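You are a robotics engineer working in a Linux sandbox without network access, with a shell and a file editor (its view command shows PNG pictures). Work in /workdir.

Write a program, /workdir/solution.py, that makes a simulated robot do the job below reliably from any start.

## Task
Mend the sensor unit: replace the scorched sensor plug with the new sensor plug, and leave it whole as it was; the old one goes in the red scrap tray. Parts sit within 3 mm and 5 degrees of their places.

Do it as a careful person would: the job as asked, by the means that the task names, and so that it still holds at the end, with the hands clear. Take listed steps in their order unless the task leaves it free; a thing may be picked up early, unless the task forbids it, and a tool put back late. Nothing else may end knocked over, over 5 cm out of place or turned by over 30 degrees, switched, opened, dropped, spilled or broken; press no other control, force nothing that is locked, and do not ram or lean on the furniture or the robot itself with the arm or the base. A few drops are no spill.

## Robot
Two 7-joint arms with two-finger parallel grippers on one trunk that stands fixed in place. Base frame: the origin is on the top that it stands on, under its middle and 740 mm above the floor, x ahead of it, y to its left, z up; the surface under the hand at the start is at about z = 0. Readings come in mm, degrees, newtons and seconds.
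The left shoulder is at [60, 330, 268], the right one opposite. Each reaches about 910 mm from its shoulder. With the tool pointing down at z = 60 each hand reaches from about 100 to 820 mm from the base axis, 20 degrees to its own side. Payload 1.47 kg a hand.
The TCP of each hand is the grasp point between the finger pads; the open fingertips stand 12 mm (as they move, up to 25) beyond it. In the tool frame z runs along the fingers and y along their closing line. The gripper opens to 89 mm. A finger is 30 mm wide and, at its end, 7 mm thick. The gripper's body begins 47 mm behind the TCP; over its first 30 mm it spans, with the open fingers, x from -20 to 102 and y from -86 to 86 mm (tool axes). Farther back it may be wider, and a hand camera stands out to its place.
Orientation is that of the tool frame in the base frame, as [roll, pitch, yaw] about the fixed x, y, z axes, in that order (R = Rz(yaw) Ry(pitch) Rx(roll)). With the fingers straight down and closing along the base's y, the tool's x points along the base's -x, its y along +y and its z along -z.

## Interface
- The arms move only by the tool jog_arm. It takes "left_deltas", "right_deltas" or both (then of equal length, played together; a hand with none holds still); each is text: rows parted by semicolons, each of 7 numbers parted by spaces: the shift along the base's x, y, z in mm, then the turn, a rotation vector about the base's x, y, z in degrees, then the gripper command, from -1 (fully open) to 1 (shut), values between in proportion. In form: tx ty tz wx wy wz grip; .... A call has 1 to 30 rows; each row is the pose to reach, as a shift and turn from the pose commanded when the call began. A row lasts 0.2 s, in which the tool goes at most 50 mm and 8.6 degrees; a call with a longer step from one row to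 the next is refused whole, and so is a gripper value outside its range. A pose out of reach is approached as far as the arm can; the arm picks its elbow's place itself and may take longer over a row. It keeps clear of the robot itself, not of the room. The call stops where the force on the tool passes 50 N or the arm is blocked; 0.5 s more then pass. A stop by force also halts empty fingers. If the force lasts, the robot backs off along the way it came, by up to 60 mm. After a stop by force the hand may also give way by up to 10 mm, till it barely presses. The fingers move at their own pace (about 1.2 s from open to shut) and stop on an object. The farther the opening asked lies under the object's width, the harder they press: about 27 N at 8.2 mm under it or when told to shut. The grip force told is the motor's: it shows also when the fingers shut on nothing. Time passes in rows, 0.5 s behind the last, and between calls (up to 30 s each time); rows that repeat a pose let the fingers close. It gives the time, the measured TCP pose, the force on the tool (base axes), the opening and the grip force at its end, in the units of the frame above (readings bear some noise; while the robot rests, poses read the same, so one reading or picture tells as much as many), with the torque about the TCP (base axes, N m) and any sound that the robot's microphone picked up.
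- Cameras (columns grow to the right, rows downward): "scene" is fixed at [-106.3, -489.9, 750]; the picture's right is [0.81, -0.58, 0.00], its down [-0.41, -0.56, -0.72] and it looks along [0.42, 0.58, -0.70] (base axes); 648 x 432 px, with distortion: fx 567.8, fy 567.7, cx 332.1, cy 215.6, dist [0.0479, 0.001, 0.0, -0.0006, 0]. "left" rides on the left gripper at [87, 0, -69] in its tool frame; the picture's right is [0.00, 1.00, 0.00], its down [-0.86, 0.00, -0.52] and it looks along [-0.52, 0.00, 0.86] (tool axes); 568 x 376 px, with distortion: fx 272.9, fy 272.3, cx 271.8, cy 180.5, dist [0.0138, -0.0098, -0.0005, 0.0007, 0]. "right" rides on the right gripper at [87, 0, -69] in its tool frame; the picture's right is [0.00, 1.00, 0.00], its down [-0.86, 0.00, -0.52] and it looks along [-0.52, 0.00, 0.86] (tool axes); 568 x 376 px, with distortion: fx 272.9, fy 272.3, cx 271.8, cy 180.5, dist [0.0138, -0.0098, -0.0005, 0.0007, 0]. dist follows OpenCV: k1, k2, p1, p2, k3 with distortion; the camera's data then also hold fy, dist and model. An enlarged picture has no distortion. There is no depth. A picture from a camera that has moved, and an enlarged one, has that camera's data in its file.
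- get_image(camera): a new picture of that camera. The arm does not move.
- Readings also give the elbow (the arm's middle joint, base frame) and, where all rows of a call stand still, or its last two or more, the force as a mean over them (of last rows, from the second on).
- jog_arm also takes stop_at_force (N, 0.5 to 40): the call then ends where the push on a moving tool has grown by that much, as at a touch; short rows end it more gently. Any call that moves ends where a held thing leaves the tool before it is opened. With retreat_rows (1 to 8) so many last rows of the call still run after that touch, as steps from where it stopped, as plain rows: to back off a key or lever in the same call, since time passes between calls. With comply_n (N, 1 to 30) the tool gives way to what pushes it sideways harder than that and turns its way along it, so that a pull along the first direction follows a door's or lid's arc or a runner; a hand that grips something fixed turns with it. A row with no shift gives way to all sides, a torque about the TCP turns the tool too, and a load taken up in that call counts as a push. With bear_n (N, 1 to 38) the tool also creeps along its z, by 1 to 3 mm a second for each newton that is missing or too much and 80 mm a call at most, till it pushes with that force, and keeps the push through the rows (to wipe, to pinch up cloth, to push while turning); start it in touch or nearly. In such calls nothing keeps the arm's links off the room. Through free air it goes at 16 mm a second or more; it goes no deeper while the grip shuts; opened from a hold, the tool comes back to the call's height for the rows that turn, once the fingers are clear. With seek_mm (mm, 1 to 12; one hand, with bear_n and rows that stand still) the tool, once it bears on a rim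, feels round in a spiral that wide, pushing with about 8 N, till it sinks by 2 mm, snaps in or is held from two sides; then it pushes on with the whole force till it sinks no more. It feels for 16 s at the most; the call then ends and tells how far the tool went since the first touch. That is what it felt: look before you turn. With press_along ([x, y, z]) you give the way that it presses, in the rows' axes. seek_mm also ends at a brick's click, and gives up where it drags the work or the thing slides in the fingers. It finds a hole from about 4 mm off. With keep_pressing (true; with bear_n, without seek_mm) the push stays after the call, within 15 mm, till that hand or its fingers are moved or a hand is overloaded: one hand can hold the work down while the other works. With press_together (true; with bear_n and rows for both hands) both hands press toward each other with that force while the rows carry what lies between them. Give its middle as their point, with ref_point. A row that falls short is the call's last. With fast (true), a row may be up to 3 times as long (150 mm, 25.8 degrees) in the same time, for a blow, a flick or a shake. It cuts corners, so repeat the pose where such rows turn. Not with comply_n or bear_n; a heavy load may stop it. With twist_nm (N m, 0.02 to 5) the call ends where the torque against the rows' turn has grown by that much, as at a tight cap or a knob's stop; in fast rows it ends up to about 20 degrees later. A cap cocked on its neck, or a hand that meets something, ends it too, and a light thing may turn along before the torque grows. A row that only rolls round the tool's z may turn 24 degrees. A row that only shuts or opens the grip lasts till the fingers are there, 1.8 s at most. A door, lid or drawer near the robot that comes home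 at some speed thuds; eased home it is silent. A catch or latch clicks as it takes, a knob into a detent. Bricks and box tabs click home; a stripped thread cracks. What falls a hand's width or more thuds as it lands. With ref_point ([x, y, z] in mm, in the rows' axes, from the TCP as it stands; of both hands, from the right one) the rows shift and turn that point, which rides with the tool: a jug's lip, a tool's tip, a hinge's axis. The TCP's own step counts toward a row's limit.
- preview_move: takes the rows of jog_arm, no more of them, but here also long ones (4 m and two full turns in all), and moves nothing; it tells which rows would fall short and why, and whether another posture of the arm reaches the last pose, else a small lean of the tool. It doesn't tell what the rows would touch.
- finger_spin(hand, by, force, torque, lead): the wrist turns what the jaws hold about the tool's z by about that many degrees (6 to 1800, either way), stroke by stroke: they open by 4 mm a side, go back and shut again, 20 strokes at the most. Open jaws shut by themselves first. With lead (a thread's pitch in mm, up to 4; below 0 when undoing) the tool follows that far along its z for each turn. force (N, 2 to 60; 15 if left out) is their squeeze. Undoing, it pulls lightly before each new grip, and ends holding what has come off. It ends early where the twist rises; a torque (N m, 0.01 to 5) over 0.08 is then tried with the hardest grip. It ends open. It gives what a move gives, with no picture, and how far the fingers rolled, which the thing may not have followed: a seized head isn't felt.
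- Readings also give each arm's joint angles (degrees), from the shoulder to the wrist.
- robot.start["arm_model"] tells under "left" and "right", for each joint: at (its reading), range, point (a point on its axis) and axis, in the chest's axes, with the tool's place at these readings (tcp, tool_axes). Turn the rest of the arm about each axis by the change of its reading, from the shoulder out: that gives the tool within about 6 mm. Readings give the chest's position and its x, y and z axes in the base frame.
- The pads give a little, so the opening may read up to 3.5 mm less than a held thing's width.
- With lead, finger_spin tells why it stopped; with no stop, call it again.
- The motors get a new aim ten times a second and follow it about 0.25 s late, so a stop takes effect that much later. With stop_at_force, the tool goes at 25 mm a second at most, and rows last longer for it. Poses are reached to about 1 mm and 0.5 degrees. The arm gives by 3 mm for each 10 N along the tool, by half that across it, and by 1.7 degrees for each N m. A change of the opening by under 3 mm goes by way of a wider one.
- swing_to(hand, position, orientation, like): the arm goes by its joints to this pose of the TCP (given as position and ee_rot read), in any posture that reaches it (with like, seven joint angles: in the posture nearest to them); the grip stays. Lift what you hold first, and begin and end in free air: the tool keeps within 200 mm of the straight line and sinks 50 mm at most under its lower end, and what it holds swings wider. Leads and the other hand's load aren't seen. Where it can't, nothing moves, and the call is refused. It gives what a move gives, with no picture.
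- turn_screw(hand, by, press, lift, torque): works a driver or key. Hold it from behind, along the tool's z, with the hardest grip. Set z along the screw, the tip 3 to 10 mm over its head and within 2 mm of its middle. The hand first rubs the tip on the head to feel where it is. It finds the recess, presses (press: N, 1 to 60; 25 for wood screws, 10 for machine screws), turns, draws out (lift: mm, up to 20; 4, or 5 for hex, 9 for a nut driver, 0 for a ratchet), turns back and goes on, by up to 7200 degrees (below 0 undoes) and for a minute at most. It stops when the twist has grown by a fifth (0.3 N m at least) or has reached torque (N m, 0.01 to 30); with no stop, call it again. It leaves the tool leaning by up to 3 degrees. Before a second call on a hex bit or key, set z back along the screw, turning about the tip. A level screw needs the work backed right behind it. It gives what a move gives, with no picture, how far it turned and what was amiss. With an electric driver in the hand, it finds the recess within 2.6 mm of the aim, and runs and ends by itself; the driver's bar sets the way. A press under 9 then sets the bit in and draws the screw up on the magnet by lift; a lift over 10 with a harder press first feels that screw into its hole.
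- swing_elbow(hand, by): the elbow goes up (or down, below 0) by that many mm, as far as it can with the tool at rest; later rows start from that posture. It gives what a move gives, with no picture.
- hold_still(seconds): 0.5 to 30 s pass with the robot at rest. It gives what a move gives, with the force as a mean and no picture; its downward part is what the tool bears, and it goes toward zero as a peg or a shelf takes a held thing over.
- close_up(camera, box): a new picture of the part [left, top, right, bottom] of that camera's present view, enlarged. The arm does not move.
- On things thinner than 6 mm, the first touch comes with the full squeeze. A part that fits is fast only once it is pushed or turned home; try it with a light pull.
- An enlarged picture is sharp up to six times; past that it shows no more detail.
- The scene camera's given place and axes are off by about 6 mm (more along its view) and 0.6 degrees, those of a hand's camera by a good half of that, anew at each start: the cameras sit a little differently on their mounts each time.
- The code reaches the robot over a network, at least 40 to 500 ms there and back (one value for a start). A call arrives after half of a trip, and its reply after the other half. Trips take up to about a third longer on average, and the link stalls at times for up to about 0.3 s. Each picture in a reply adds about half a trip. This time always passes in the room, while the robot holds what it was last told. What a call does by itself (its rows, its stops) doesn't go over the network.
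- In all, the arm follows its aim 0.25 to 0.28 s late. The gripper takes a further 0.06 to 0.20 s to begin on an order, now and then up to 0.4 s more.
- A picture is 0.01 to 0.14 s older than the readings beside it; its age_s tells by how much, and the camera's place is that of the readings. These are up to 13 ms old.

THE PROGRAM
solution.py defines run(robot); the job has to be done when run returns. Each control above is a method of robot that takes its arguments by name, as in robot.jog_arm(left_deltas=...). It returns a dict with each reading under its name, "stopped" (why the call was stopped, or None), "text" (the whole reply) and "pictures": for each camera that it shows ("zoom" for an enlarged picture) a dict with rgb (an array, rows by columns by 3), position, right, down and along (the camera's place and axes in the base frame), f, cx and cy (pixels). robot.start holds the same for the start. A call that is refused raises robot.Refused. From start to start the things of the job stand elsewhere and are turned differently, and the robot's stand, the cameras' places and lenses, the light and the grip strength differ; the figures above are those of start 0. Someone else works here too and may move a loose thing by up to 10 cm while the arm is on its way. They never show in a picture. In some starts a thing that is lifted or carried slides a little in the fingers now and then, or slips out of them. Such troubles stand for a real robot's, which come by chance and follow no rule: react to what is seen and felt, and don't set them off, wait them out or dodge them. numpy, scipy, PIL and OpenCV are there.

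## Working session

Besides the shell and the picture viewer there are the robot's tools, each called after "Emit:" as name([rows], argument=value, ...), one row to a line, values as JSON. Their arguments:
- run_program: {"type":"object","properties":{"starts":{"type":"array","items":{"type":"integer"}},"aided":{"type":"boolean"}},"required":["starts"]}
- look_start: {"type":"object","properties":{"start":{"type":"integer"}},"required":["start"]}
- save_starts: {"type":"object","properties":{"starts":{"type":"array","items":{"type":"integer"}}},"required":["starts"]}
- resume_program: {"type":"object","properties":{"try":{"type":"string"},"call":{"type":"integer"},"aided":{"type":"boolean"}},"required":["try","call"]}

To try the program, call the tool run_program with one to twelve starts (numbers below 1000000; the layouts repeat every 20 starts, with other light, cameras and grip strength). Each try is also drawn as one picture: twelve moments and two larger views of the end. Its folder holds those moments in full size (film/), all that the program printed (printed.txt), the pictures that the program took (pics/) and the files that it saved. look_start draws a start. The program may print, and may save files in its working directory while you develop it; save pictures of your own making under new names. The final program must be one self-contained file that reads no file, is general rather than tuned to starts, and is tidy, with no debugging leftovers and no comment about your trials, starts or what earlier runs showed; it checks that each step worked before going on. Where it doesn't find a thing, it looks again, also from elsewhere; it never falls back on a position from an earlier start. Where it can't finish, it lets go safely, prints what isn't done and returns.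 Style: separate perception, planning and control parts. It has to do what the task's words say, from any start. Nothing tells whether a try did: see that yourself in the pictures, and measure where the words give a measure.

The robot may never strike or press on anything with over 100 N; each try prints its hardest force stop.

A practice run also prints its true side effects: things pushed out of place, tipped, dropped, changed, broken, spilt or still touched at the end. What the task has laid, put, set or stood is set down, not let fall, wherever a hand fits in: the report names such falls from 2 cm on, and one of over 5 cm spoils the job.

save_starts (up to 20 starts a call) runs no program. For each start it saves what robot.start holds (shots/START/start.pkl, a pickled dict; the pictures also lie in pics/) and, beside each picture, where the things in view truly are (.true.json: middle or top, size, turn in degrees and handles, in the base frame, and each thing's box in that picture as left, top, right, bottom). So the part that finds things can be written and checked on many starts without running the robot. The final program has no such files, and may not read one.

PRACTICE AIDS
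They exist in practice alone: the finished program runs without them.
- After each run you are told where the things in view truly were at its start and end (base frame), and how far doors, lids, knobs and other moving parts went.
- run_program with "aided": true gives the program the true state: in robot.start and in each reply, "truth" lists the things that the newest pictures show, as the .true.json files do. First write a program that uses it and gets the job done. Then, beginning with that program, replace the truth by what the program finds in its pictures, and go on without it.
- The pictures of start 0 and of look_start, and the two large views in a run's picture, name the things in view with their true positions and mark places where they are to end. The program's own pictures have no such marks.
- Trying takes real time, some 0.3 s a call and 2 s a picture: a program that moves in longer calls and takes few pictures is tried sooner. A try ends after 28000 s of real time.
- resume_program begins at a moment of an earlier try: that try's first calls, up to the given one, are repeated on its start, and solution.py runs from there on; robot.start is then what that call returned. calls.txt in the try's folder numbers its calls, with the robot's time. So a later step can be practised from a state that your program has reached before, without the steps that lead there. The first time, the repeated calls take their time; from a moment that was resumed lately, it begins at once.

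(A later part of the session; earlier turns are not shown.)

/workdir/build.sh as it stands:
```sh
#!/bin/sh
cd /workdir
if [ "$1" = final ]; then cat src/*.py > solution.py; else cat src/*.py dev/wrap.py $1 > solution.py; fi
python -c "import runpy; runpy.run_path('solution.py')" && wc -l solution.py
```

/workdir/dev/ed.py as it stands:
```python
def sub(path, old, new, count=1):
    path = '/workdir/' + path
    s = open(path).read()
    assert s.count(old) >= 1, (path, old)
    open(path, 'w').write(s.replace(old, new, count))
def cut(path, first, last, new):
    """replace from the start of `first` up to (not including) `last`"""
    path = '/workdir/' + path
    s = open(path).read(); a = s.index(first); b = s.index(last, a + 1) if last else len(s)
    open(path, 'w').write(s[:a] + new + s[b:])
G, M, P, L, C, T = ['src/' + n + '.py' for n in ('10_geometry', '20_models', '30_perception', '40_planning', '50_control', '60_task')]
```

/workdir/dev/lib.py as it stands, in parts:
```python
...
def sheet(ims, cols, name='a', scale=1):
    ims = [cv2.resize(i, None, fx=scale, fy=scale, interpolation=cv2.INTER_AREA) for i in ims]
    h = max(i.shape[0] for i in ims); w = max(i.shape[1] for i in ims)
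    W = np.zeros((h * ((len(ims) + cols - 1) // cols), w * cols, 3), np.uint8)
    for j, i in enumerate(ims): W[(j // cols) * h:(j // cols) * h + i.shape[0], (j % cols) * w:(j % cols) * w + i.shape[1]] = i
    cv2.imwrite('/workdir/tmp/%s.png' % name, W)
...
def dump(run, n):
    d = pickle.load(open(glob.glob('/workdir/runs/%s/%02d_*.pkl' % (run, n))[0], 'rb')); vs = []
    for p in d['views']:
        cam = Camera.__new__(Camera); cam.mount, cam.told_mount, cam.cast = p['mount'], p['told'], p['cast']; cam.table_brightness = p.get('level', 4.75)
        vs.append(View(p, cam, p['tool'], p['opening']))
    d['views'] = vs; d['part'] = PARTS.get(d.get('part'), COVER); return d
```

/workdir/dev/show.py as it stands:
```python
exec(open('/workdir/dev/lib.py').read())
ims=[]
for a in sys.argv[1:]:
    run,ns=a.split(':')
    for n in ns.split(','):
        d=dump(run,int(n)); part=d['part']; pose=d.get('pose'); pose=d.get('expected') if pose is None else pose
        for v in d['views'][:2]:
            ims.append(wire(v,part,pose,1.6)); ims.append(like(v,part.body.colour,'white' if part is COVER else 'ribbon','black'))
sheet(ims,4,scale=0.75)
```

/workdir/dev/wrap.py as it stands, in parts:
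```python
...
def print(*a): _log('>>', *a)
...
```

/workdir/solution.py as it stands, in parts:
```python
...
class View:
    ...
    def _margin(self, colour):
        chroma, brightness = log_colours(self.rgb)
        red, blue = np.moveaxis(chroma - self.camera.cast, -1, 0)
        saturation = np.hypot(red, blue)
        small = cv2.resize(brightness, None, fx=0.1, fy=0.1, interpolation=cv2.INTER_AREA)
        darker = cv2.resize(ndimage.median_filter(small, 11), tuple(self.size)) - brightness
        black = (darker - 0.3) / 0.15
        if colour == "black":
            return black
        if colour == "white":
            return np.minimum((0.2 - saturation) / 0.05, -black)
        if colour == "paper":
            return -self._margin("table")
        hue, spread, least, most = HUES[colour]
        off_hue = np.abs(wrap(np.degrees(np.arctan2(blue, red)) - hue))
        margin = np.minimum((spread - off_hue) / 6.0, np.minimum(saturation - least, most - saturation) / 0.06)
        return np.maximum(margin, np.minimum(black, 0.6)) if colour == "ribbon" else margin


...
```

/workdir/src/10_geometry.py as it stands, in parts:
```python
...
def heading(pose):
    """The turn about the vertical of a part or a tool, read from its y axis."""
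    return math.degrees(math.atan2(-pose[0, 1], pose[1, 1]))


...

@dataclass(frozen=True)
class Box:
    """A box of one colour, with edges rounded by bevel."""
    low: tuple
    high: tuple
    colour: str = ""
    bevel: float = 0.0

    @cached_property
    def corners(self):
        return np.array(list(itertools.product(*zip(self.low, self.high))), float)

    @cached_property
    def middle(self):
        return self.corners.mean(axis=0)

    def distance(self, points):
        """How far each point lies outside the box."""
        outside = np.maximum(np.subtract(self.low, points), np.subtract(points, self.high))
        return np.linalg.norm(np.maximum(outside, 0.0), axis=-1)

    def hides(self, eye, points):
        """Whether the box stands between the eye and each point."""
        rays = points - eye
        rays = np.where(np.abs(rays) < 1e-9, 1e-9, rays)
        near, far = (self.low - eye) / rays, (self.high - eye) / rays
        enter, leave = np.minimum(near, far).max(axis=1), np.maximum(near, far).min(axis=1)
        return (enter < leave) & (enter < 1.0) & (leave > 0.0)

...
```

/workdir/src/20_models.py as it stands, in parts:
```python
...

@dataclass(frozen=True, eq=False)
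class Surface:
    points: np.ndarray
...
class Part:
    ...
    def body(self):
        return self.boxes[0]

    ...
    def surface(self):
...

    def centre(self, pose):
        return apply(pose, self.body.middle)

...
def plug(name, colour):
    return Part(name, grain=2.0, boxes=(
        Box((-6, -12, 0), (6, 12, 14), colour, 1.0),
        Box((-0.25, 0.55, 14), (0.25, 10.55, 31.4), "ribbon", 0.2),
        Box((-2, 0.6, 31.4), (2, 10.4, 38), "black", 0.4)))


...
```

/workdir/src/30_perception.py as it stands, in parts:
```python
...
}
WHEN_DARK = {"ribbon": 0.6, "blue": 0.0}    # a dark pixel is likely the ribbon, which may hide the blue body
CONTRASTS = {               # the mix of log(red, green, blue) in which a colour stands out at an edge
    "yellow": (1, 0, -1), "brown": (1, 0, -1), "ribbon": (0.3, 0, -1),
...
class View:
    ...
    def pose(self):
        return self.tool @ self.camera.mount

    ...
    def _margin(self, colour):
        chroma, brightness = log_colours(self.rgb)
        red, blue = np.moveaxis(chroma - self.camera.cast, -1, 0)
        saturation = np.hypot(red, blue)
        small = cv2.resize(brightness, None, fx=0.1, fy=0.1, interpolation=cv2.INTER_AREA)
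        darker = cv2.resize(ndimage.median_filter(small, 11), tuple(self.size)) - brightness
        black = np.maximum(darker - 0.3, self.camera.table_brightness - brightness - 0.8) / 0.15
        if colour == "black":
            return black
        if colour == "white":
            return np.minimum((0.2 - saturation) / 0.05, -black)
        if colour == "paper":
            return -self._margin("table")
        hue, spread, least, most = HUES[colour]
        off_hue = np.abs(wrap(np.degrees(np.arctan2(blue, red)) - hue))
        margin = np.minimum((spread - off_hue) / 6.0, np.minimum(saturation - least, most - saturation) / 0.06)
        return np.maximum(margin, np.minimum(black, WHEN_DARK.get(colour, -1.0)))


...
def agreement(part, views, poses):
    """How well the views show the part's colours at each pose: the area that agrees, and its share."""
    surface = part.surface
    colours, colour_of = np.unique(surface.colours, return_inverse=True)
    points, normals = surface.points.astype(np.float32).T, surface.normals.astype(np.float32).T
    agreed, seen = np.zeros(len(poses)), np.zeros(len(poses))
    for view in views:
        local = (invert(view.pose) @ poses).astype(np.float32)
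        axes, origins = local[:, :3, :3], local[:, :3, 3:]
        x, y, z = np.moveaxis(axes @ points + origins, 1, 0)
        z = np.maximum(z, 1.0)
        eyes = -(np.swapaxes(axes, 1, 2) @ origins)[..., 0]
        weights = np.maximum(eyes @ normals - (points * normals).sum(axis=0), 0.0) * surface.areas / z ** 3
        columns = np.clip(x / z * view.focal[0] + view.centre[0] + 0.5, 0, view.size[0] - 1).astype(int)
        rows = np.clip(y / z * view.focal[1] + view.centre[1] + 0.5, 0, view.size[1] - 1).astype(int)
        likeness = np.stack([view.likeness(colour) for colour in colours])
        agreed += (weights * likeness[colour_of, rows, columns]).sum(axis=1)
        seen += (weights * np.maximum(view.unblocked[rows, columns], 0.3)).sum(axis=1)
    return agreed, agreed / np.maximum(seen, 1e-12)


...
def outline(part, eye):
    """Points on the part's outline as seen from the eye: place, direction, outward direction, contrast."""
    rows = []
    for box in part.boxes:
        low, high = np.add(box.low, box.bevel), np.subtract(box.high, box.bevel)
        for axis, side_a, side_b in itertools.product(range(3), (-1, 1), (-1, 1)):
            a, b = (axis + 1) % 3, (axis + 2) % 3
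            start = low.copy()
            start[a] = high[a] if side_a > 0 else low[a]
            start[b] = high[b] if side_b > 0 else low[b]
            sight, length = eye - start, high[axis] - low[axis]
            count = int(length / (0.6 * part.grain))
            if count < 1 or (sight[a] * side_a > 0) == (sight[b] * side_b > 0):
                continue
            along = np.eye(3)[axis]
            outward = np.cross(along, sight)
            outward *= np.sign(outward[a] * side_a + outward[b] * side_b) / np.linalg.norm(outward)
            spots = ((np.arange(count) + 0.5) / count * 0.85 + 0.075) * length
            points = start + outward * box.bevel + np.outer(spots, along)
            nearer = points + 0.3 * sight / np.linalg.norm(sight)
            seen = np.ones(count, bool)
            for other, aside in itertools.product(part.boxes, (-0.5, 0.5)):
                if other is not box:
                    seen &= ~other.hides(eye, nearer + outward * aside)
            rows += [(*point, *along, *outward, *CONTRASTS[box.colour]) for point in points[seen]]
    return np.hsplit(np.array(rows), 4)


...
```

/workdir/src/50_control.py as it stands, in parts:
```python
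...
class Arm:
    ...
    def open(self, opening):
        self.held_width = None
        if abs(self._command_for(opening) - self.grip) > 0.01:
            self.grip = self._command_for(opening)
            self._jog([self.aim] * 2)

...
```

View /workdir/tmp/a.png

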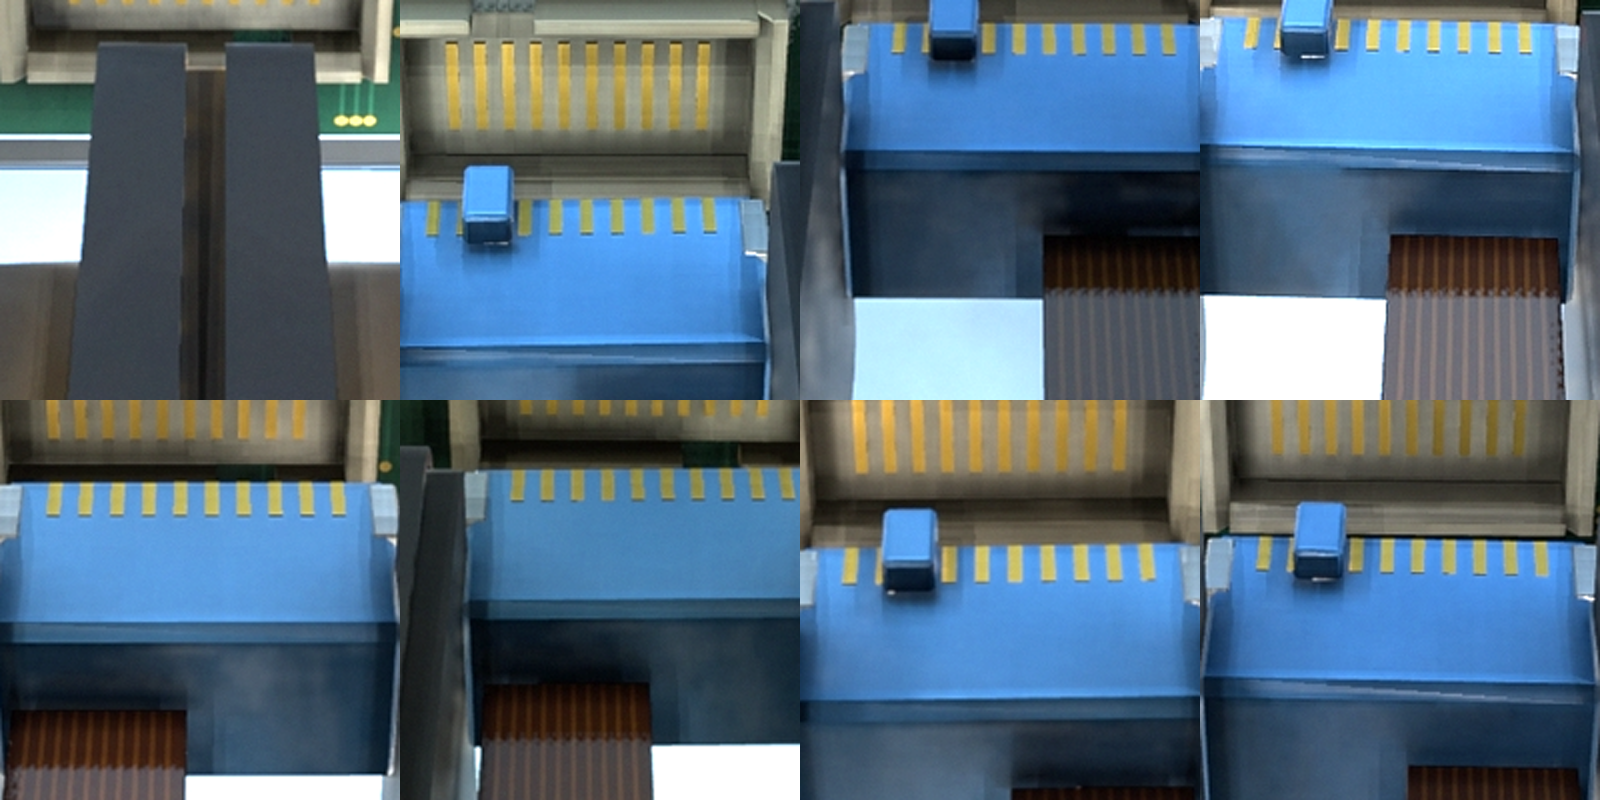

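```bash
cd /workdir && python - <<'EOF'
exec(open('/workdir/dev/ed.py').read())
sub(P, '''        return np.maximum(margin, np.minimum(black, WHEN_DARK.get(colour, -1.0)))
''', '''        return np.maximum(margin, np.minimum(black, 0.6)) if colour == "ribbon" else margin
''')
sub(P, '''WHEN_DARK = {"ribbon": 0.6, "blue": 0.0}    # a dark pixel is likely the ribbon, which may hide the blue body
''', '')
sub(M, '''        Box((-2, 0.6, 31.4), (2, 10.4, 38), "black", 0.4)))
''', '''        Box((-2, 0.6, 31.4), (2, 10.4, 38), "black", 0.4)), marks=(
        Box((-6.1, -12.1, -0.1), (6.1, 12.1, 4), "mixed"),))    # contacts and latches
''')
sub(M, '''    def centre(self, pose):''', '''    @cached_property
    def telling_areas(self):
        """For each of the SIGHT_LINES, the area of each patch that shows a plain colour from there."""
        points, plain = self.surface.points, self.surface.areas * (self.surface.colours != "mixed")
        areas = np.tile(plain.astype(np.float32), (len(SIGHT_LINES), 1))
        for box in self.boxes:
            apart = box.distance(points) > 0.3
            for row, line in zip(areas, SIGHT_LINES):
                row[apart & box.hides(self.body.middle + 150.0 * line, points)] = 0.0
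        return areas

    def centre(self, pose):''')
sub(G, '''@dataclass(frozen=True)
class Box:''', '''def directions(count):
    """Unit vectors spread evenly over all directions."""
    heights = np.linspace(-1.0, 1.0, count)
    angles = np.arange(count) * math.pi * (3.0 - math.sqrt(5.0))
    return np.column_stack([np.sqrt(1.0 - heights ** 2) * wave(angles) for wave in (np.cos, np.sin)] + [heights])


@dataclass(frozen=True)
class Box:''')
sub(M, '''@dataclass(frozen=True, eq=False)
class Surface:''', '''SIGHT_LINES = directions(800).astype(np.float32)


@dataclass(frozen=True, eq=False)
class Surface:''')
sub(P, '''        weights = np.maximum(eyes @ normals - (points * normals).sum(axis=0), 0.0) * surface.areas / z ** 3
''', '''        areas = part.telling_areas[((eyes - part.body.middle) @ SIGHT_LINES.T).argmax(axis=1)]
        weights = np.maximum(eyes @ normals - (points * normals).sum(axis=0), 0.0) * areas / z ** 3
''')
sub(P, '''        if colour == "black":
            return black
''', '''        if colour == "mixed":
            return np.zeros_like(black)
        if colour == "black":
            return black
''')
sub(P, '''            seen = np.ones(count, bool)
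''', '''            seen = np.ones(count, bool)
            for mark in part.marks:
                seen &= mark.distance(points) > 0.0
''')
EOF
python dev/t11.py
```

```text
4.920945644378662 [-0. -0.]
4 cover [-0.1 -0.1  0. ] 0.1 0.0 [0.95, 0.92] 3.0
5 scorched sensor plug [-0.2  0.   0.1] 0.4 0.0 [0.82, 0.81] 2.7
7 scorched sensor plug [ 0.2 -0.4  0.5] 0.1 0.0 [0.69, 0.87] 2.1
12 scorched sensor plug [-0.2 -0.3 -0.2] 0.6 0.0 [0.73, 0.67] 2.1
14 new sensor plug [-0.1 -0.   0.7] -0.5 0.0 [0.87, 0.87] 2.6
16 new sensor plug [0.1 0.  0.6] 0.1 0.0 [0.89, 0.88] 2.1
18 new sensor plug [-0.6 -0.1  0.3] 0.0 0.0 [0.89, 0.86] 1.8
20 new sensor plug [-0.6  0.7  0.2] -0.7 0.0 [0.9, 0.86] 1.9
23 new sensor plug [-0.1 -0.5  0.4] 0.1 0.0 [0.84, 0.84] 2.0
22 0.6663752910577267 (array([ 0.9,  0.2, -0.8]), 0.8518413859900185, 0.8158124666124591) [ 0.8 -0.1  0.3] 0
    [ 0.9  0.2 -0.8] 0.9 0.75
    [ 0.9  0.2 -0.8] 0.9 0.75
25 0.6444373364571788 (array([ 1. , -0.1, -0.1]), 0.9823898650130559, 0.8088655087095149) [ 0.3 -0.3  1.4] 0
    [ 1.  -0.1 -0.1] 1.0 0.74
    [ 0.9 -0.1 -0. ] 1.0 0.74
28 0.7787907542871543 (array([ 0.8,  0.1, -0.3]), 1.9240292235080545, 0.7818944150421709) [-0.  -0.2  0.2] 1
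    [ 0.8  0.1 -0.3] 1.9 0.74
    [ 0.8  0.1 -0.3] 1.8 0.74
31 0.7801327983676568 (array([ 1.2,  0.2, -0.1]), 1.6135866835286174, 0.8252745980160072) [ 0.9 -0.1  0.5] 1
    [ 1.2  0.2 -0.1] 1.6 0.76
    [ 1.2  0.2 -0.1] 1.6 0.75
```

```bash
cd /workdir && ./build.sh && cat > dev/sum.py <<'EOF'
import sys,glob,re
for pat in sys.argv[1:]:
  for d in sorted(glob.glob('/workdir/runs/'+pat)):
    L=open(d+'/log.txt').read().split('\n')
    print('==',d.split('/')[-1], [l for l in L if 'END' in l or 'Error' in l][-1:], 'done', sum('>> Done' in l for l in L))
    for l in L:
        bad = ('>>' in l and 'Done:' not in l) or 'None' in l or 'still False' in l or 'left the tool' in l or 'bear_n' in l
        m=re.search(r'(locate|held|calib).*err \[(.*?)\] yaw (\S+) tilt \S+ (.*)',l)
        if m:
            e=[abs(float(v)) for v in m.group(2).split()]
            sh=[float(v) for v in re.findall(r'[\[( ](0\.\d+)[,\]]',m.group(4))] if m.group(1)!='calib' else []
            bad |= max(e)>1.4 or abs(float(m.group(3)))>2 or min(sh[:2 if m.group(1)=='locate' else 1]+[1])<0.6
        if bad: print('  ',l[:175])
EOF
```

```text
1569 solution.py
```

Emit:
run_program(starts=[0,10,12,27,9,18], aided=true)

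```text
start 0: the program ran to its end; ended at 390 s after 285 calls; force stops 0; side effects: none; picture: runs/013_start0/film.png
truly, at the start (base frame, mm): new sensor plug middle [350.0, 173.0, 19.0], turned -55.0 degrees; unit cover middle [205.0, -40.0, 58.0], turned -90.0 degrees; sensor unit leaflet middle [450.0, -81.0, 133.0], turned -96.0 degrees; red scrap tray middle [215.0, -240.0, 15.0], turned -90.0 degrees; sensor board middle [267.0, -423.0, 17.0], turned -91.0 degrees; sensor board middle [267.0, -497.0, 17.0], turned -87.0 degrees; board rest middle [225.0, -460.0, 6.0], turned -90.0 degrees
truly, at the end (base frame, mm): unit cover middle [205.0, -40.0, 58.0], turned -90.0 degrees; scorched sensor plug middle [215.0, -244.0, 23.0], turned -90.0 degrees; red scrap tray top [215.0, -240.0, 3.0], turned -90.0 degrees; sensor unit leaflet middle [450.0, -81.0, 133.0], turned -96.0 degrees; red scrap tray middle [215.0, -240.0, 15.0], turned -90.0 degrees; sensor board middle [267.0, -497.0, 17.0], turned -87.0 degrees; sensor board middle [183.0, -497.0, 17.0], turned -93.0 degrees; board carrier middle [200.0, -720.0, 31.0], turned -90.0 degrees; clamp bar middle [320.0, -720.0, 17.0], turned -90.0 degrees; bar rest middle [320.0, -720.0, 6.0], turned -90.0 degrees; board rest middle [225.0, -460.0, 6.0], turned -90.0 degrees; carrier leaflet middle [504.0, -720.0, 133.0], turned -90.0 degrees; sensor board middle [267.0, -423.0, 17.0], turned -91.0 degrees; sensor board middle [183.0, -423.0, 17.0], turned -88.0 degrees

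start 10: the program ran to its end; ended at 503 s after 317 calls; force stops 0; side effects: none; picture: runs/013_start10/film.png
truly, at the start (base frame, mm): new sensor plug middle [263.0, 210.0, 19.0], turned 144.0 degrees; unit cover middle [255.0, 10.0, 58.0], turned -90.0 degrees; red scrap tray top [265.0, -190.0, 3.0], turned -90.0 degrees; sensor unit leaflet middle [515.0, -42.0, 133.0], turned -96.0 degrees; red scrap tray middle [265.0, -190.0, 15.0], turned -90.0 degrees; sensor board middle [317.0, -373.0, 17.0], turned -91.0 degrees; sensor board middle [233.0, -373.0, 17.0], turned -88.0 degrees; board rest middle [275.0, -410.0, 6.0], turned -90.0 degrees; sensor board middle [317.0, -447.0, 17.0], turned -87.0 degrees
truly, at the end (base frame, mm): new sensor plug middle [254.0, 10.0, 59.0], turned -90.0 degrees; unit cover middle [460.0, 281.0, 26.0], turned -88.0 degrees; scorched sensor plug middle [262.0, -189.0, 23.0], turned -90.0 degrees; red scrap tray top [265.0, -190.0, 3.0], turned -90.0 degrees; board carrier middle [250.0, -670.0, 31.0], turned -90.0 degrees; sensor unit leaflet middle [515.0, -42.0, 133.0], turned -96.0 degrees; clamp bar middle [370.0, -670.0, 17.0], turned -90.0 degrees; sensor board middle [233.0, -447.0, 17.0], turned -93.0 degrees; sensor board middle [317.0, -447.0, 17.0], turned -87.0 degrees; bar rest middle [370.0, -670.0, 6.0], turned -90.0 degrees; board rest middle [275.0, -410.0, 6.0], turned -90.0 degrees; carrier leaflet middle [554.0, -670.0, 133.0], turned -90.0 degrees; sensor board middle [233.0, -373.0, 17.0], turned -88.0 degrees; sensor board middle [317.0, -373.0, 17.0], turned -91.0 degrees

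start 12: the program ran to its end; ended at 248 s after 172 calls; force stops 0; side effects: none; picture: runs/013_start12/film.png
truly, at the start (base frame, mm): new sensor plug middle [178.0, 5.0, 19.0], turned 79.0 degrees; unit cover middle [305.0, 10.0, 58.0], turned -90.0 degrees; red scrap tray top [315.0, -190.0, 3.0], turned -90.0 degrees; sensor unit leaflet middle [519.0, 90.0, 133.0], turned -83.0 degrees; red scrap tray middle [315.0, -190.0, 15.0], turned -90.0 degrees; sensor board middle [367.0, -373.0, 17.0], turned -91.0 degrees; sensor board middle [283.0, -373.0, 17.0], turned -88.0 degrees; board rest middle [325.0, -410.0, 6.0], turned -90.0 degrees; sensor board middle [367.0, -447.0, 17.0], turned -87.0 degrees; sensor board middle [283.0, -447.0, 17.0], turned -93.0 degrees
truly, at the end (base frame, mm): unit cover middle [305.0, 10.0, 58.0], turned -90.0 degrees; scorched sensor plug middle [316.0, -193.0, 23.0], turned -90.0 degrees; red scrap tray top [315.0, -190.0, 3.0], turned -90.0 degrees; sensor unit leaflet middle [519.0, 90.0, 133.0], turned -83.0 degrees; red scrap tray middle [315.0, -190.0, 15.0], turned -90.0 degrees; board carrier middle [300.0, -670.0, 31.0], turned -90.0 degrees; sensor board middle [283.0, -447.0, 17.0], turned -93.0 degrees; clamp bar middle [420.0, -670.0, 17.0], turned -90.0 degrees; sensor board middle [367.0, -447.0, 17.0], turned -87.0 degrees; bar rest middle [420.0, -670.0, 6.0], turned -90.0 degrees; board rest middle [325.0, -410.0, 6.0], turned -90.0 degrees; sensor board middle [283.0, -373.0, 17.0], turned -88.0 degrees; sensor board middle [367.0, -373.0, 17.0], turned -91.0 degrees

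start 27: the program ran to its end; ended at 262 s after 170 calls; force stops 0; side effects: none; picture: runs/013_start27/film.png
truly, at the start (base frame, mm): new sensor plug middle [251.0, 166.0, 19.0], turned -115.0 degrees; unit cover middle [205.0, 10.0, 58.0], turned -90.0 degrees; red scrap tray top [215.0, -190.0, 3.0], turned -90.0 degrees; sensor unit leaflet middle [437.0, 144.0, 133.0], turned -76.0 degrees; red scrap tray middle [215.0, -190.0, 15.0], turned -90.0 degrees; sensor board middle [267.0, -373.0, 17.0], turned -91.0 degrees; sensor board middle [267.0, -447.0, 17.0], turned -87.0 degrees; sensor board middle [183.0, -373.0, 17.0], turned -88.0 degrees; board rest middle [225.0, -410.0, 6.0], turned -90.0 degrees; sensor board middle [183.0, -447.0, 17.0], turned -93.0 degrees
truly, at the end (base frame, mm): unit cover middle [205.0, 10.0, 58.0], turned -90.0 degrees; scorched sensor plug middle [220.0, -193.0, 23.0], turned -90.0 degrees; red scrap tray top [215.0, -190.0, 3.0], turned -90.0 degrees; sensor unit leaflet middle [437.0, 144.0, 133.0], turned -76.0 degrees; red scrap tray middle [215.0, -190.0, 15.0], turned -90.0 degrees; board carrier middle [200.0, -670.0, 31.0], turned -90.0 degrees; clamp bar middle [320.0, -670.0, 17.0], turned -90.0 degrees; bar rest middle [320.0, -670.0, 6.0], turned -90.0 degrees; carrier leaflet middle [504.0, -670.0, 133.0], turned -90.0 degrees; sensor board middle [267.0, -447.0, 17.0], turned -87.0 degrees; sensor board middle [183.0, -447.0, 17.0], turned -93.0 degrees; board rest middle [225.0, -410.0, 6.0], turned -90.0 degrees; sensor board middle [267.0, -373.0, 17.0], turned -91.0 degrees; sensor board middle [183.0, -373.0, 17.0], turned -88.0 degrees

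start 9: the program ran to its end; ended at 452 s after 356 calls; force stops 0; side effects: none; picture: runs/013_start9/film.png
truly, at the start (base frame, mm): new sensor plug middle [101.0, 17.0, 19.0], turned -43.0 degrees; unit cover middle [255.0, 10.0, 58.0], turned -90.0 degrees; red scrap tray top [372.0, 11.0, 3.0], turned 21.0 degrees; sensor unit leaflet middle [563.0, 73.0, 133.0], turned -92.0 degrees; red scrap tray middle [372.0, 11.0, 15.0], turned 21.0 degrees; sensor board middle [317.0, -373.0, 17.0], turned -91.0 degrees; sensor board middle [233.0, -373.0, 17.0], turned -88.0 degrees; board rest middle [275.0, -410.0, 6.0], turned -90.0 degrees
truly, at the end (base frame, mm): new sensor plug middle [254.0, 10.0, 59.0], turned -90.0 degrees; unit cover middle [255.0, 10.0, 58.0], turned -90.0 degrees; scorched sensor plug middle [372.0, 18.0, 23.0], turned -90.0 degrees; red scrap tray top [372.0, 11.0, 3.0], turned 21.0 degrees; red scrap tray middle [372.0, 11.0, 15.0], turned 21.0 degrees; sensor unit leaflet middle [563.0, 73.0, 133.0], turned -92.0 degrees; board carrier middle [250.0, -670.0, 31.0], turned -90.0 degrees; clamp bar middle [370.0, -670.0, 17.0], turned -90.0 degrees; sensor board middle [233.0, -447.0, 17.0], turned -93.0 degrees; bar rest middle [370.0, -670.0, 6.0], turned -90.0 degrees; sensor board middle [317.0, -447.0, 17.0], turned -87.0 degrees; board rest middle [275.0, -410.0, 6.0], turned -90.0 degrees; carrier leaflet middle [554.0, -670.0, 133.0], turned -90.0 degrees; sensor board middle [233.0, -373.0, 17.0], turned -88.0 degrees; sensor board middle [317.0, -373.0, 17.0], turned -91.0 degrees

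start 18: the program ran to its end; ended at 289 s after 170 calls; force stops 0; side effects: none; picture: runs/013_start18/film.png
truly, at the start (base frame, mm): new sensor plug middle [409.0, -73.0, 19.0], turned 128.0 degrees; unit cover middle [305.0, -40.0, 58.0], turned -90.0 degrees; red scrap tray top [315.0, -240.0, 3.0], turned -90.0 degrees; board carrier middle [300.0, -720.0, 31.0], turned -90.0 degrees; sensor unit leaflet middle [580.0, -13.0, 133.0], turned -101.0 degrees; clamp bar middle [420.0, -720.0, 17.0], turned -90.0 degrees; sensor board middle [283.0, -497.0, 17.0], turned -93.0 degrees; bar rest middle [420.0, -720.0, 6.0], turned -90.0 degrees; sensor board middle [367.0, -497.0, 17.0], turned -87.0 degrees; board rest middle [325.0, -460.0, 6.0], turned -90.0 degrees; sensor board middle [283.0, -423.0, 17.0], turned -88.0 degrees; sensor board middle [367.0, -423.0, 17.0], turned -91.0 degrees; carrier leaflet middle [604.0, -720.0, 133.0], turned -90.0 degrees; red scrap tray middle [315.0, -240.0, 15.0], turned -90.0 degrees
truly, at the end (base frame, mm): new sensor plug middle [304.0, -40.0, 59.0], turned -90.0 degrees; unit cover middle [305.0, -40.0, 58.0], turned -90.0 degrees; scorched sensor plug middle [315.0, -246.0, 23.0], turned -90.0 degrees; red scrap tray top [315.0, -240.0, 3.0], turned -90.0 degrees; sensor unit leaflet middle [580.0, -13.0, 133.0], turned -101.0 degrees; red scrap tray middle [315.0, -240.0, 15.0], turned -90.0 degrees; sensor board middle [283.0, -497.0, 17.0], turned -93.0 degrees; board carrier middle [300.0, -720.0, 31.0], turned -90.0 degrees; sensor board middle [367.0, -497.0, 17.0], turned -87.0 degrees; sensor board middle [283.0, -423.0, 17.0], turned -88.0 degrees; board rest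 middle [325.0, -460.0, 6.0], turned -90.0 degrees; clamp bar middle [420.0, -720.0, 17.0], turned -90.0 degrees; sensor board middle [367.0, -423.0, 17.0], turned -91.0 degrees; bar rest middle [420.0, -720.0, 6.0], turned -90.0 degrees
```

```bash
cd /workdir && python dev/sum.py '013_*'
```

```text
== 013_start0 [' 390.3 #285 END real 455s previews 51'] done 4
    208.0 #152 held cover None False 16
    208.0 #152 >> Trying again: the cover does not sit well in the fingers.
    247.7 #181 held cover None False 19
    247.7 #181 >> Trying again: the cover does not sit well in the fingers.
    287.2 #210 held cover None False 22
    287.2 #210 >> Trying again: the cover does not sit well in the fingers.
    326.8 #239 held cover None False 25
    326.8 #239 >> Trying again: the cover does not sit well in the fingers.
    365.9 #268 held cover [205.6 -39.9 122.9] hd 0.5 lean 0.2 | err [-0.4  0.1 -0.1] yaw 1 tilt 0 (0.42, array([ 0.1, -0.1, -0.2]), 0.3) 28
== 013_start10 [' 502.5 #317 END real 523s previews 64'] done 3
     85.6 #46    jog_arm {} [399.1, 259.7, 76.8] w 0.0 F [-0.2, -0.5, -0.5] ['heard: thud', 'stopped in row 24 (left hand): the held thing left the tool; the commanded pose is no
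     85.6 #46 >> Trying again: the part slipped in the fingers.
    154.0 #90 locate scorched [ 262.2 -189.1   23. ] hd 0.4 lean 0.0 | err [ 0.2 -0.1  0. ] yaw 0 tilt 0 [0.55, 0.64] 2.2s 8
    239.6 #139 still False -0.76 15
    239.6 #139 >> Trying again: the cover is no longer where it was.
    269.8 #160 >> Trying again: there is no way to bring the cover to its seat.
    310.2 #187 >> Trying again: there is no way to bring the cover to its seat.
    350.2 #214 >> Trying again: there is no way to bring the cover to its seat.
    390.1 #241 >> Trying again: there is no way to bring the cover to its seat.
    428.9 #269 >> Trying again: there is no way to bring the cover to its seat.
    469.0 #296 >> Trying again: there is no way to bring the cover to its seat.
    494.6 #314 >> Stopped: the cover did not get to its place. Not done: put the cover back.
== 013_start12 [' 247.9 #172 END real 262s previews 31'] done 4
== 013_start18 [' 288.7 #170 END real 291s previews 29'] done 4
    158.9 #95 locate scorched [ 315.2 -245.7   23.2] hd 2.0 lean 0.0 | err [0.2 0.3 0.2] yaw 2 tilt 0 [0.53, 0.63] 2.6s 8
    206.3 #121    jog_arm {'bear_n': 15.0, 'seek_mm': 3.0} [304.3, -39.9, 72.2] w 24.1 F [-0.6, -0.1, 0.2] ['the left tool went since the first touch: [-0.5, 0.4, -0.7]', 'heard:
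    256.6 #152 held cover [304.7 -39.9 123.4] hd 0.5 lean 0.0 | err [-0.3  0.1  0.4] yaw 0 tilt 0 (0.41, array([-0.7, -0.1, -0.2]), 0.2) 16
== 013_start27 [' 261.5 #170 END real 264s previews 30'] done 4
    149.3 #97 locate scorched [ 231.1 -194.8   21. ] hd 19.7 lean 60.9 | err [11.1 -1.8 -2. ] yaw 20 tilt 0 [0.62, 0.61] 3.1s 9
    233.6 #153 held cover [205.1  10.3 119.9] hd -0.3 lean 0.1 | err [ 0.1  0.3 -0.1] yaw -0 tilt 0 (0.46, array([-0.1,  0.1, -3.9]), 0.2) 17
== 013_start9 [' 451.5 #356 END real 494s previews 99'] done 4
    156.0 #103 locate new sens None [99. 20.  7.] 0.1s 10
    168.4 #115 locate new sens None [102.  18.   7.] 0.2s 11
    191.0 #140 still False -0.08 13
    191.0 #140 >> Trying again: the new sensor plug is no longer where it was.
    210.3 #157 >> Trying again: the arm fell short of its aim.
    231.1 #175 still False -0.08 16
    231.1 #175 >> Trying again: the new sensor plug is no longer where it was.
    243.6 #188 locate new sens None [101.  18.   7.] 0.2s 17
    256.5 #200 locate new sens None [101.  18.   7.] 0.1s 18
    266.2 #211 locate new sens None [ 57. -20.   7.] 2.0s 19
    292.0 #228 still False 0.08 21
    292.0 #228 >> Trying again: the new sensor plug is no longer where it was.
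    311.8 #246 still False 0.08 23
    311.8 #246 >> Trying again: the new sensor plug is no longer where it was.
    324.3 #259 locate new sens None [101.  17.   7.] 0.1s 24
    337.1 #271 locate new sens None [102.  18.   7.] 0.1s 25
    349.3 #289 locate new sens [101.   16.7  19.3] hd 46.7 lean 0.0 | err [-0.  -0.3  0.3] yaw -0 tilt 0 [0.89, 0.55] 1.7s 26
    372.2 #303 held new sens [253.8  10.8  78.2] hd 0.2 lean 1.0 | err [ 1.8 -0.2 -0.8] yaw 0 tilt 0 (0.8, array([ 1.1,  0. , -1.3]), 0.8) 28
```

```bash
cd /workdir && python dev/show.py 013_start0:16 013_start27:17,9 013_start9:10,12,13,16 && grep -n -A22 "239.6 #139 still" runs/013_start10/log.txt | cut -c1-220; grep -n -B8 -A3 "thud" runs/013_start10/log.txt | cut -c1-250
```

```text
30: 239.6 #139 still False -0.76 15
31- 239.6 #139 >> Trying again: the cover is no longer where it was.
32- 253.0 #150 locate cover [456.4 286.8  26.4] hd 3.2 lean 0.0 | err [ 0.4 -0.2  0.4] yaw -1 tilt 0 [0.89, 0.95] 2.9s 16
33- 261.5 #155 still True 0.95 17
34- 267.7 #157 shut 60 60.3 [456.2 287.2  47.7] hd 3 tilt 0
35- 269.8 #159    preview: left hand would fall short: row 2, 3 (row 2: the arm would meet the robot's body; short by 92.0 mm and 0.0 deg
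36- 269.8 #160    preview: left hand would fall short: row 3, 4 (row 3: the arm would meet the robot's body; short by 90.0 mm and 2.0 deg
37- 269.8 #160 >> Trying again: there is no way to bring the cover to its seat.
38- 281.5 #166    jog_arm {'stop_at_force': 3.5} [459.9, 279.5, 47.6] w 60.3 F [0.3, 0.0, 0.4] ['stopped in row 15 (left hand): the force on the tool changed by as much as was asked; the ']
39- 294.1 #177 locate cover [460.  279.6  25.9] hd 3.2 lean 0.0 | err [-0.  -0.4 -0.1] yaw 0 tilt 0 [0.95, 0.96] 2.2s 18
40- 301.9 #182 still True 0.95 19
41- 308.2 #184 shut 60 60.1 [460.1 279.5  47.7] hd 3 tilt 0
42- 310.2 #186    preview: left hand would fall short: row 2, 3 (row 2: the arm would meet the robot's body; short by 93.0 mm and 0.0 deg
43- 310.2 #187    preview: left hand would fall short: row 3, 4 (row 3: the arm would meet the robot's body; short by 90.0 mm and 2.0 deg
44- 310.2 #187 >> Trying again: there is no way to bring the cover to its seat.
45- 321.6 #193    jog_arm {'stop_at_force': 3.5} [460.7, 281.0, 47.8] w 60.1 F [-0.4, -0.1, 0.0] ['stopped in row 15 (left hand): the force on the tool changed by as much as was asked; the ']
46- 334.4 #204 locate cover [460.4 280.8  25.9] hd 3.0 lean 0.0 | err [ 0.4 -0.2 -0.1] yaw 0 tilt 0 [0.94, 0.95] 2.1s 20
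47- 342.2 #209 still True 0.96 21
48- 348.1 #211 shut 60 60.1 [461.7 280.4  47.1] hd 3 tilt 0
49- 350.2 #213    preview: left hand would fall short: row 2, 3 (row 2: the arm would meet the robot's body; short by 91.0 mm and 0.0 deg
50- 350.2 #214    preview: left hand would fall short: row 3, 4 (row 3: the arm would meet the robot's body; short by 89.0 mm and 2.0 deg
51- 350.2 #214 >> Trying again: there is no way to bring the cover to its seat.
52- 361.4 #220    jog_arm {'stop_at_force': 3.5} [461.8, 279.4, 46.9] w 60.1 F [-0.4, 0.2, -0.6] ['stopped in row 15 (left hand): the force on the tool changed by as much as was asked; the ']
1-  27.9 #19 leaflet [418. -29.  -7.] 7.8s 1
2-  27.9 #19 standing cover [254.7  11.   58. ] hd -0.4 lean 0.0 | err [-0.3  1.   0. ] yaw -0 tilt 0 [0.96, 0.81, 0.87] False
3-  27.9 #19 standing scrap tr [ 262.6 -188.5   15. ] hd 0.1 lean 0.0 | err [-2.4  1.5  0. ] yaw 0 tilt 0 [0.55, 0.85, 1.0] False
4-  27.9 #19 standing new sens [263.3 208.2  19. ] hd -122.7 lean 0.0 | err [ 0.3 -1.8  0. ] yaw 3 tilt 0 [-0.77, 0.4, 0.82] False
5-  63.3 #36 calib [254.8  10.2  58. ] hd -0.3 lean 0.0 | err [-0.2  0.2  0. ] yaw -0 tilt 0 [ 0.8  1.  -2.3] 4 2.0s 2
6-  70.8 #41 still True 0.77 3
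7-  77.1 #43    jog_arm {} [255.2, 10.7, 79.8] w 60.0 F [1.0, -2.0, 2.3] ['heard: pop']
8-  77.1 #43 shut 60 60.0 [255.2  10.7  79.8] hd -0 tilt 0
9:  85.6 #46    jog_arm {} [399.1, 259.7, 76.8] w 0.0 F [-0.2, -0.5, -0.5] ['heard: thud', 'stopped in row 24 (left hand): the held thing left the tool; the commanded pose is now the']
10-  85.6 #46 >> Trying again: the part slipped in the fingers.
11-  98.5 #57 locate cover [399.5 261.6  26.1] hd -0.3 lean 0.0 | err [ 0.5 -0.4  0.1] yaw -0 tilt 0 [0.95, 0.9] 2.5s 4
12-  98.5 #57 >> Done: take the cover off.
```

View /workdir/tmp/a.png

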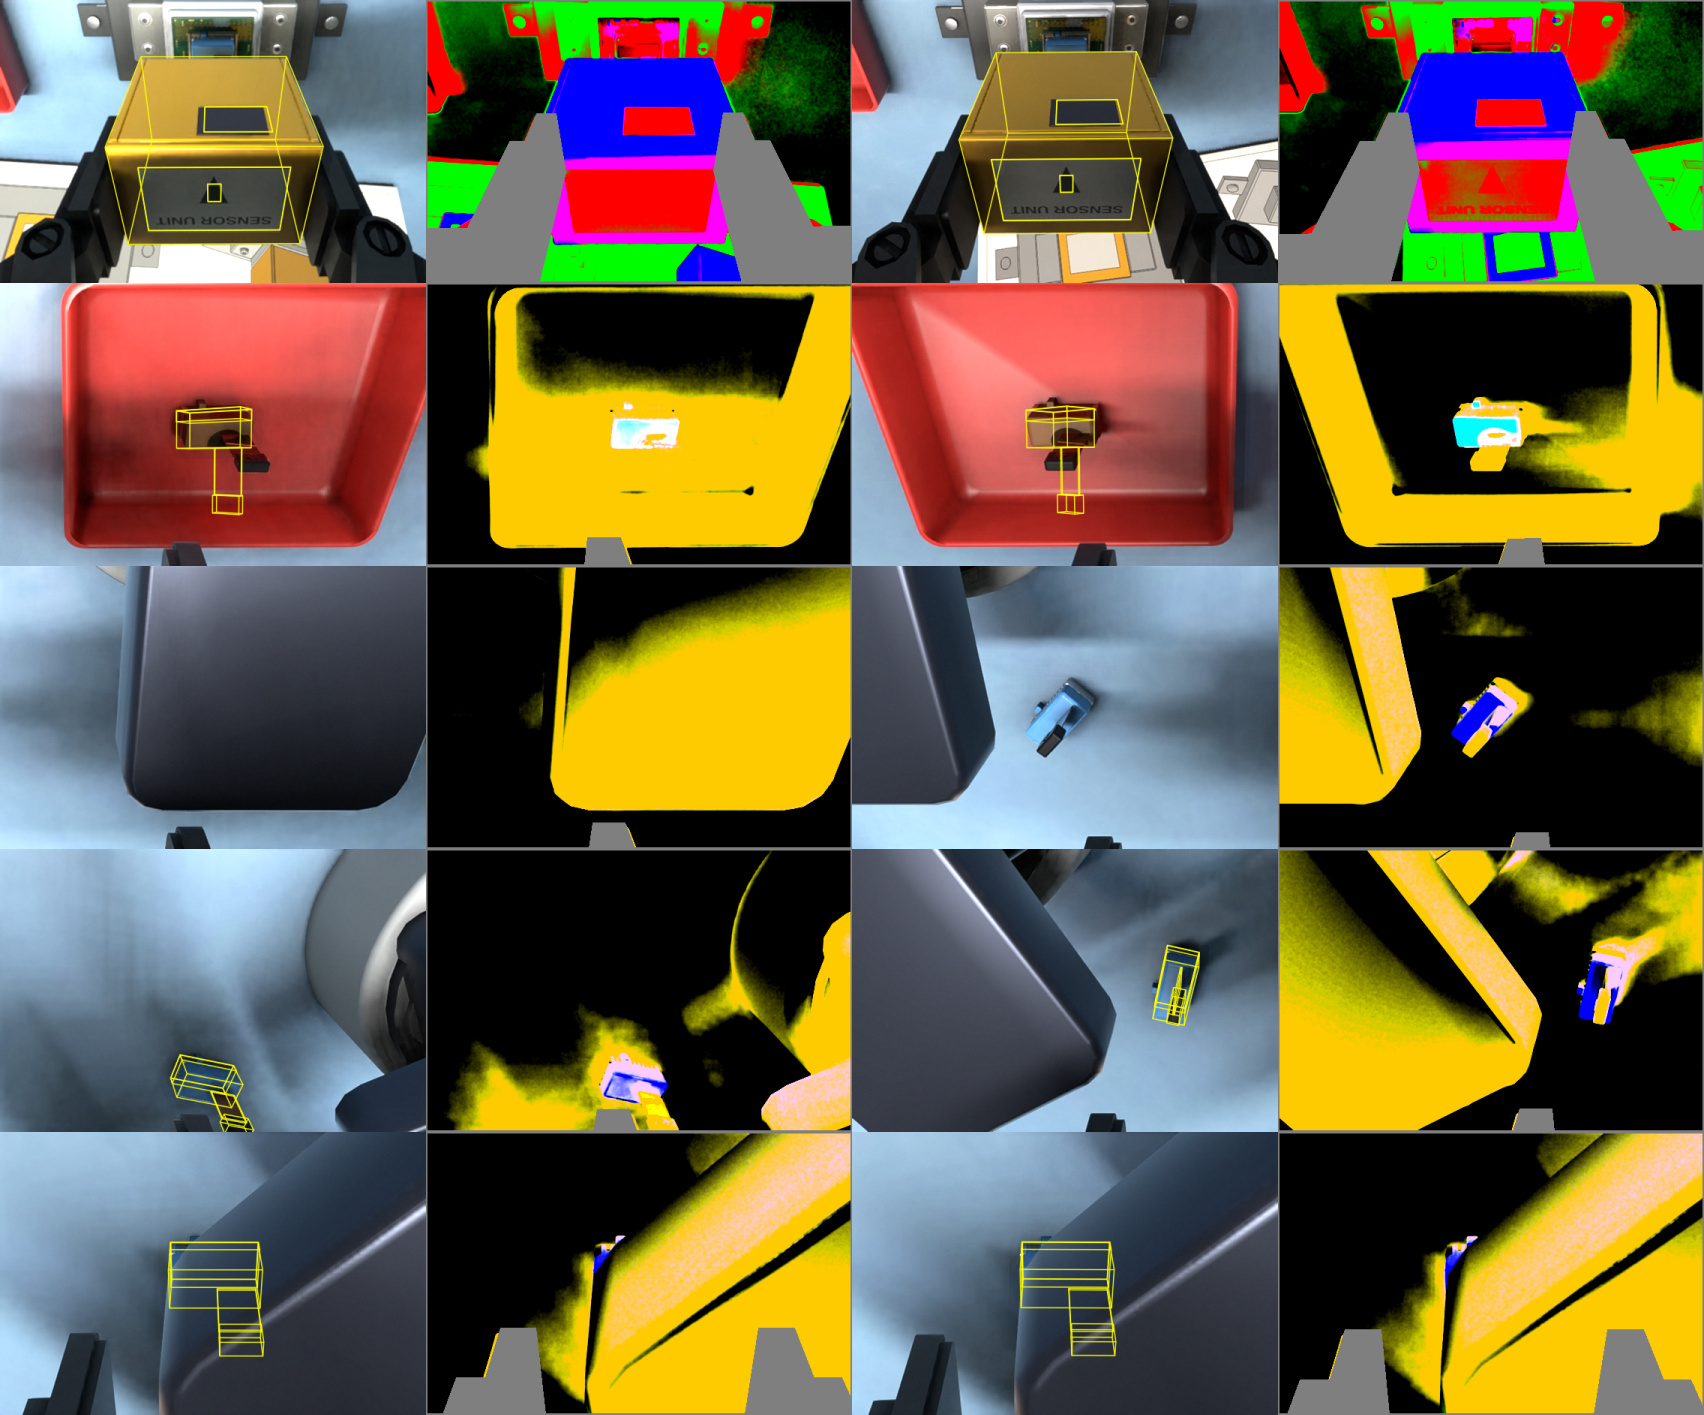

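```bash
cd /workdir && python - <<'EOF'
exec(open('/workdir/dev/lib.py').read())
for n in (10,12,13,16,26):
    d=dump('013_start9',n)
    for v in d['views']: print(n, v.tool[:3,3], round(heading(v.tool)), v.pose[:3,3])
d=dump('013_start9',1)
ims=[np.clip(v.rgb*1.4,0,255).astype(np.uint8)[...,::-1] for v in d['views']]
ims+=[cv2.imread(f) for f in sorted(glob.glob('runs/013_start9/film/*'))[4:7]]
sheet([cv2.resize(i,(568,376)) for i in ims],3)
EOF
sed -n '/156.0 #103/,/262/p' runs/013_start9/log.txt | cut -c1-200 | head -30
```

```text
10 [ 97.7 -35.4 121.9] 0 [ 10.68 -39.31 190.51]
10 [100.8  73.3 122.6] 0 [ 13.78  69.39 191.21]
12 [130.1 -46.1 122.3] 60 [  90.11 -123.36  191.04]
12 [109.7  28.  122.6] -30 [ 32.18  67.75 191.2 ]
13 [101.5  18.3  72.7] 47 [ 45.06 -47.91 141.45]
16 [101.9  17.   74.1] 46 [ 44.83 -48.81 142.71]
26 [128.1 -44.7 124.9] 60 [  87.84 -122.07  193.37]
26 [109.4  27.5 122.8] -30 [ 32.21  67.86 191.41]
 156.0 #103 locate new sens None [99. 20.  7.] 0.1s 10
 168.4 #115 locate new sens None [102.  18.   7.] 0.2s 11
 172.2 #120    preview: left hand would fall short: row 1 (row 1: the arm would meet the robot's body; short by 24.0 mm and 0.0 degree
 172.2 #121    preview: left hand would fall short: row 2, 3 (row 2: the arm would meet the robot's body; short by 19.0 mm and 0.0 deg
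 172.2 #122    preview: left hand would fall short: row 1 (row 1: the arm would meet the robot's body; short by 23.0 mm and 11.0 degre
 172.2 #123    preview: left hand would fall short: row 6 (row 6: joint 2, 7 at its end (1 is at the shoulder); short by 15.0 mm and 4
 172.2 #124    preview: left hand would fall short: row 2, 3 (row 2: the arm would meet the robot's body; short by 26.0 mm and 2.0 deg
 172.2 #125    preview: left hand would fall short: row 11, 12, 13 (row 11: joint 2, 7 at its end (1 is at the shoulder); short by 15.
 172.2 #126    preview: left hand would fall short: row 2 (row 2: the arm would meet the robot's body; short by 11.0 mm and 13.0 degre
 172.2 #127    preview: left hand would fall short: row 5 (row 5: the arm would meet the robot's body; short by 7.0 mm and 24.0 degree
 172.2 #128    preview: left hand would fall short: row 4, 5 (row 4: the arm would meet the robot's body; short by 34.0 mm and 5.0 deg
 172.2 #129    preview: left hand would fall short: row 10, 11 (row 10: the arm would meet the robot's body; short by 26.0 mm and 12.0
 180.8 #133 locate new sens [100.8  17.   18.8] hd 46.9 lean 0.0 | err [-0.2  0.  -0.2] yaw -0 tilt 0 [0.9, 0.66] 2.3s 12
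 180.8 #134    preview: left hand would fall short: row 2, 3 (row 2: the arm would meet the robot's body; short by 22.0 mm and 33.0 de
 180.8 #135    preview: left hand would fall short: row 2, 3, 4, 5, 6 (row 2: joint 1, 2, 7 at its end (1 is at the shoulder); short b
 191.0 #140 still False -0.08 13
 191.0 #140 >> Trying again: the new sensor plug is no longer where it was.
 198.9 #148    preview: left hand would fall short: row 1 (row 1: the arm would meet the robot's body; short by 10.0 mm and 0.0 degree
 198.9 #149    preview: left hand would fall short: row 3 (row 3: the arm would meet the robot's body; short by 8.0 mm and 0.0 degrees
 203.6 #153 locate new sens [100.8  17.1  18.7] hd 47.3 lean 0.0 | err [-0.2  0.1 -0.3] yaw 0 tilt 0 [0.89, 0.83] 2.1s 14
 210.3 #157 >> Trying again: the arm fell short of its aim.
 217.9 #165    preview: left hand would fall short: row 1 (row 1: the arm would meet the robot's body; short by 37.0 mm and 0.0 degree
 217.9 #166    preview: left hand would fall short: row 3 (row 3: the arm would meet the robot's body; short by 4.0 mm and 0.0 degrees
 222.5 #170 locate new sens [100.7  17.   18.8] hd 46.4 lean 0.0 | err [-0.3 -0.  -0.2] yaw -1 tilt 0 [0.73, 0.84] 2.1s 15
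 231.1 #175 still False -0.08 16
 231.1 #175 >> Trying again: the new sensor plug is no longer where it was.
 239.1 #183    preview: left hand would fall short: row 1 (row 1: the arm would meet the robot's body; short by 10.0 mm and 0.0 degree
 239.1 #184    preview: left hand would fall short: row 2, 3 (row 2: the arm would meet the robot's body; short by 8.0 mm and 0.0 degr
 243.6 #188 locate new sens None [101.  18.   7.] 0.2s 17
 256.5 #200 locate new sens None [101.  18.   7.] 0.1s 18
```

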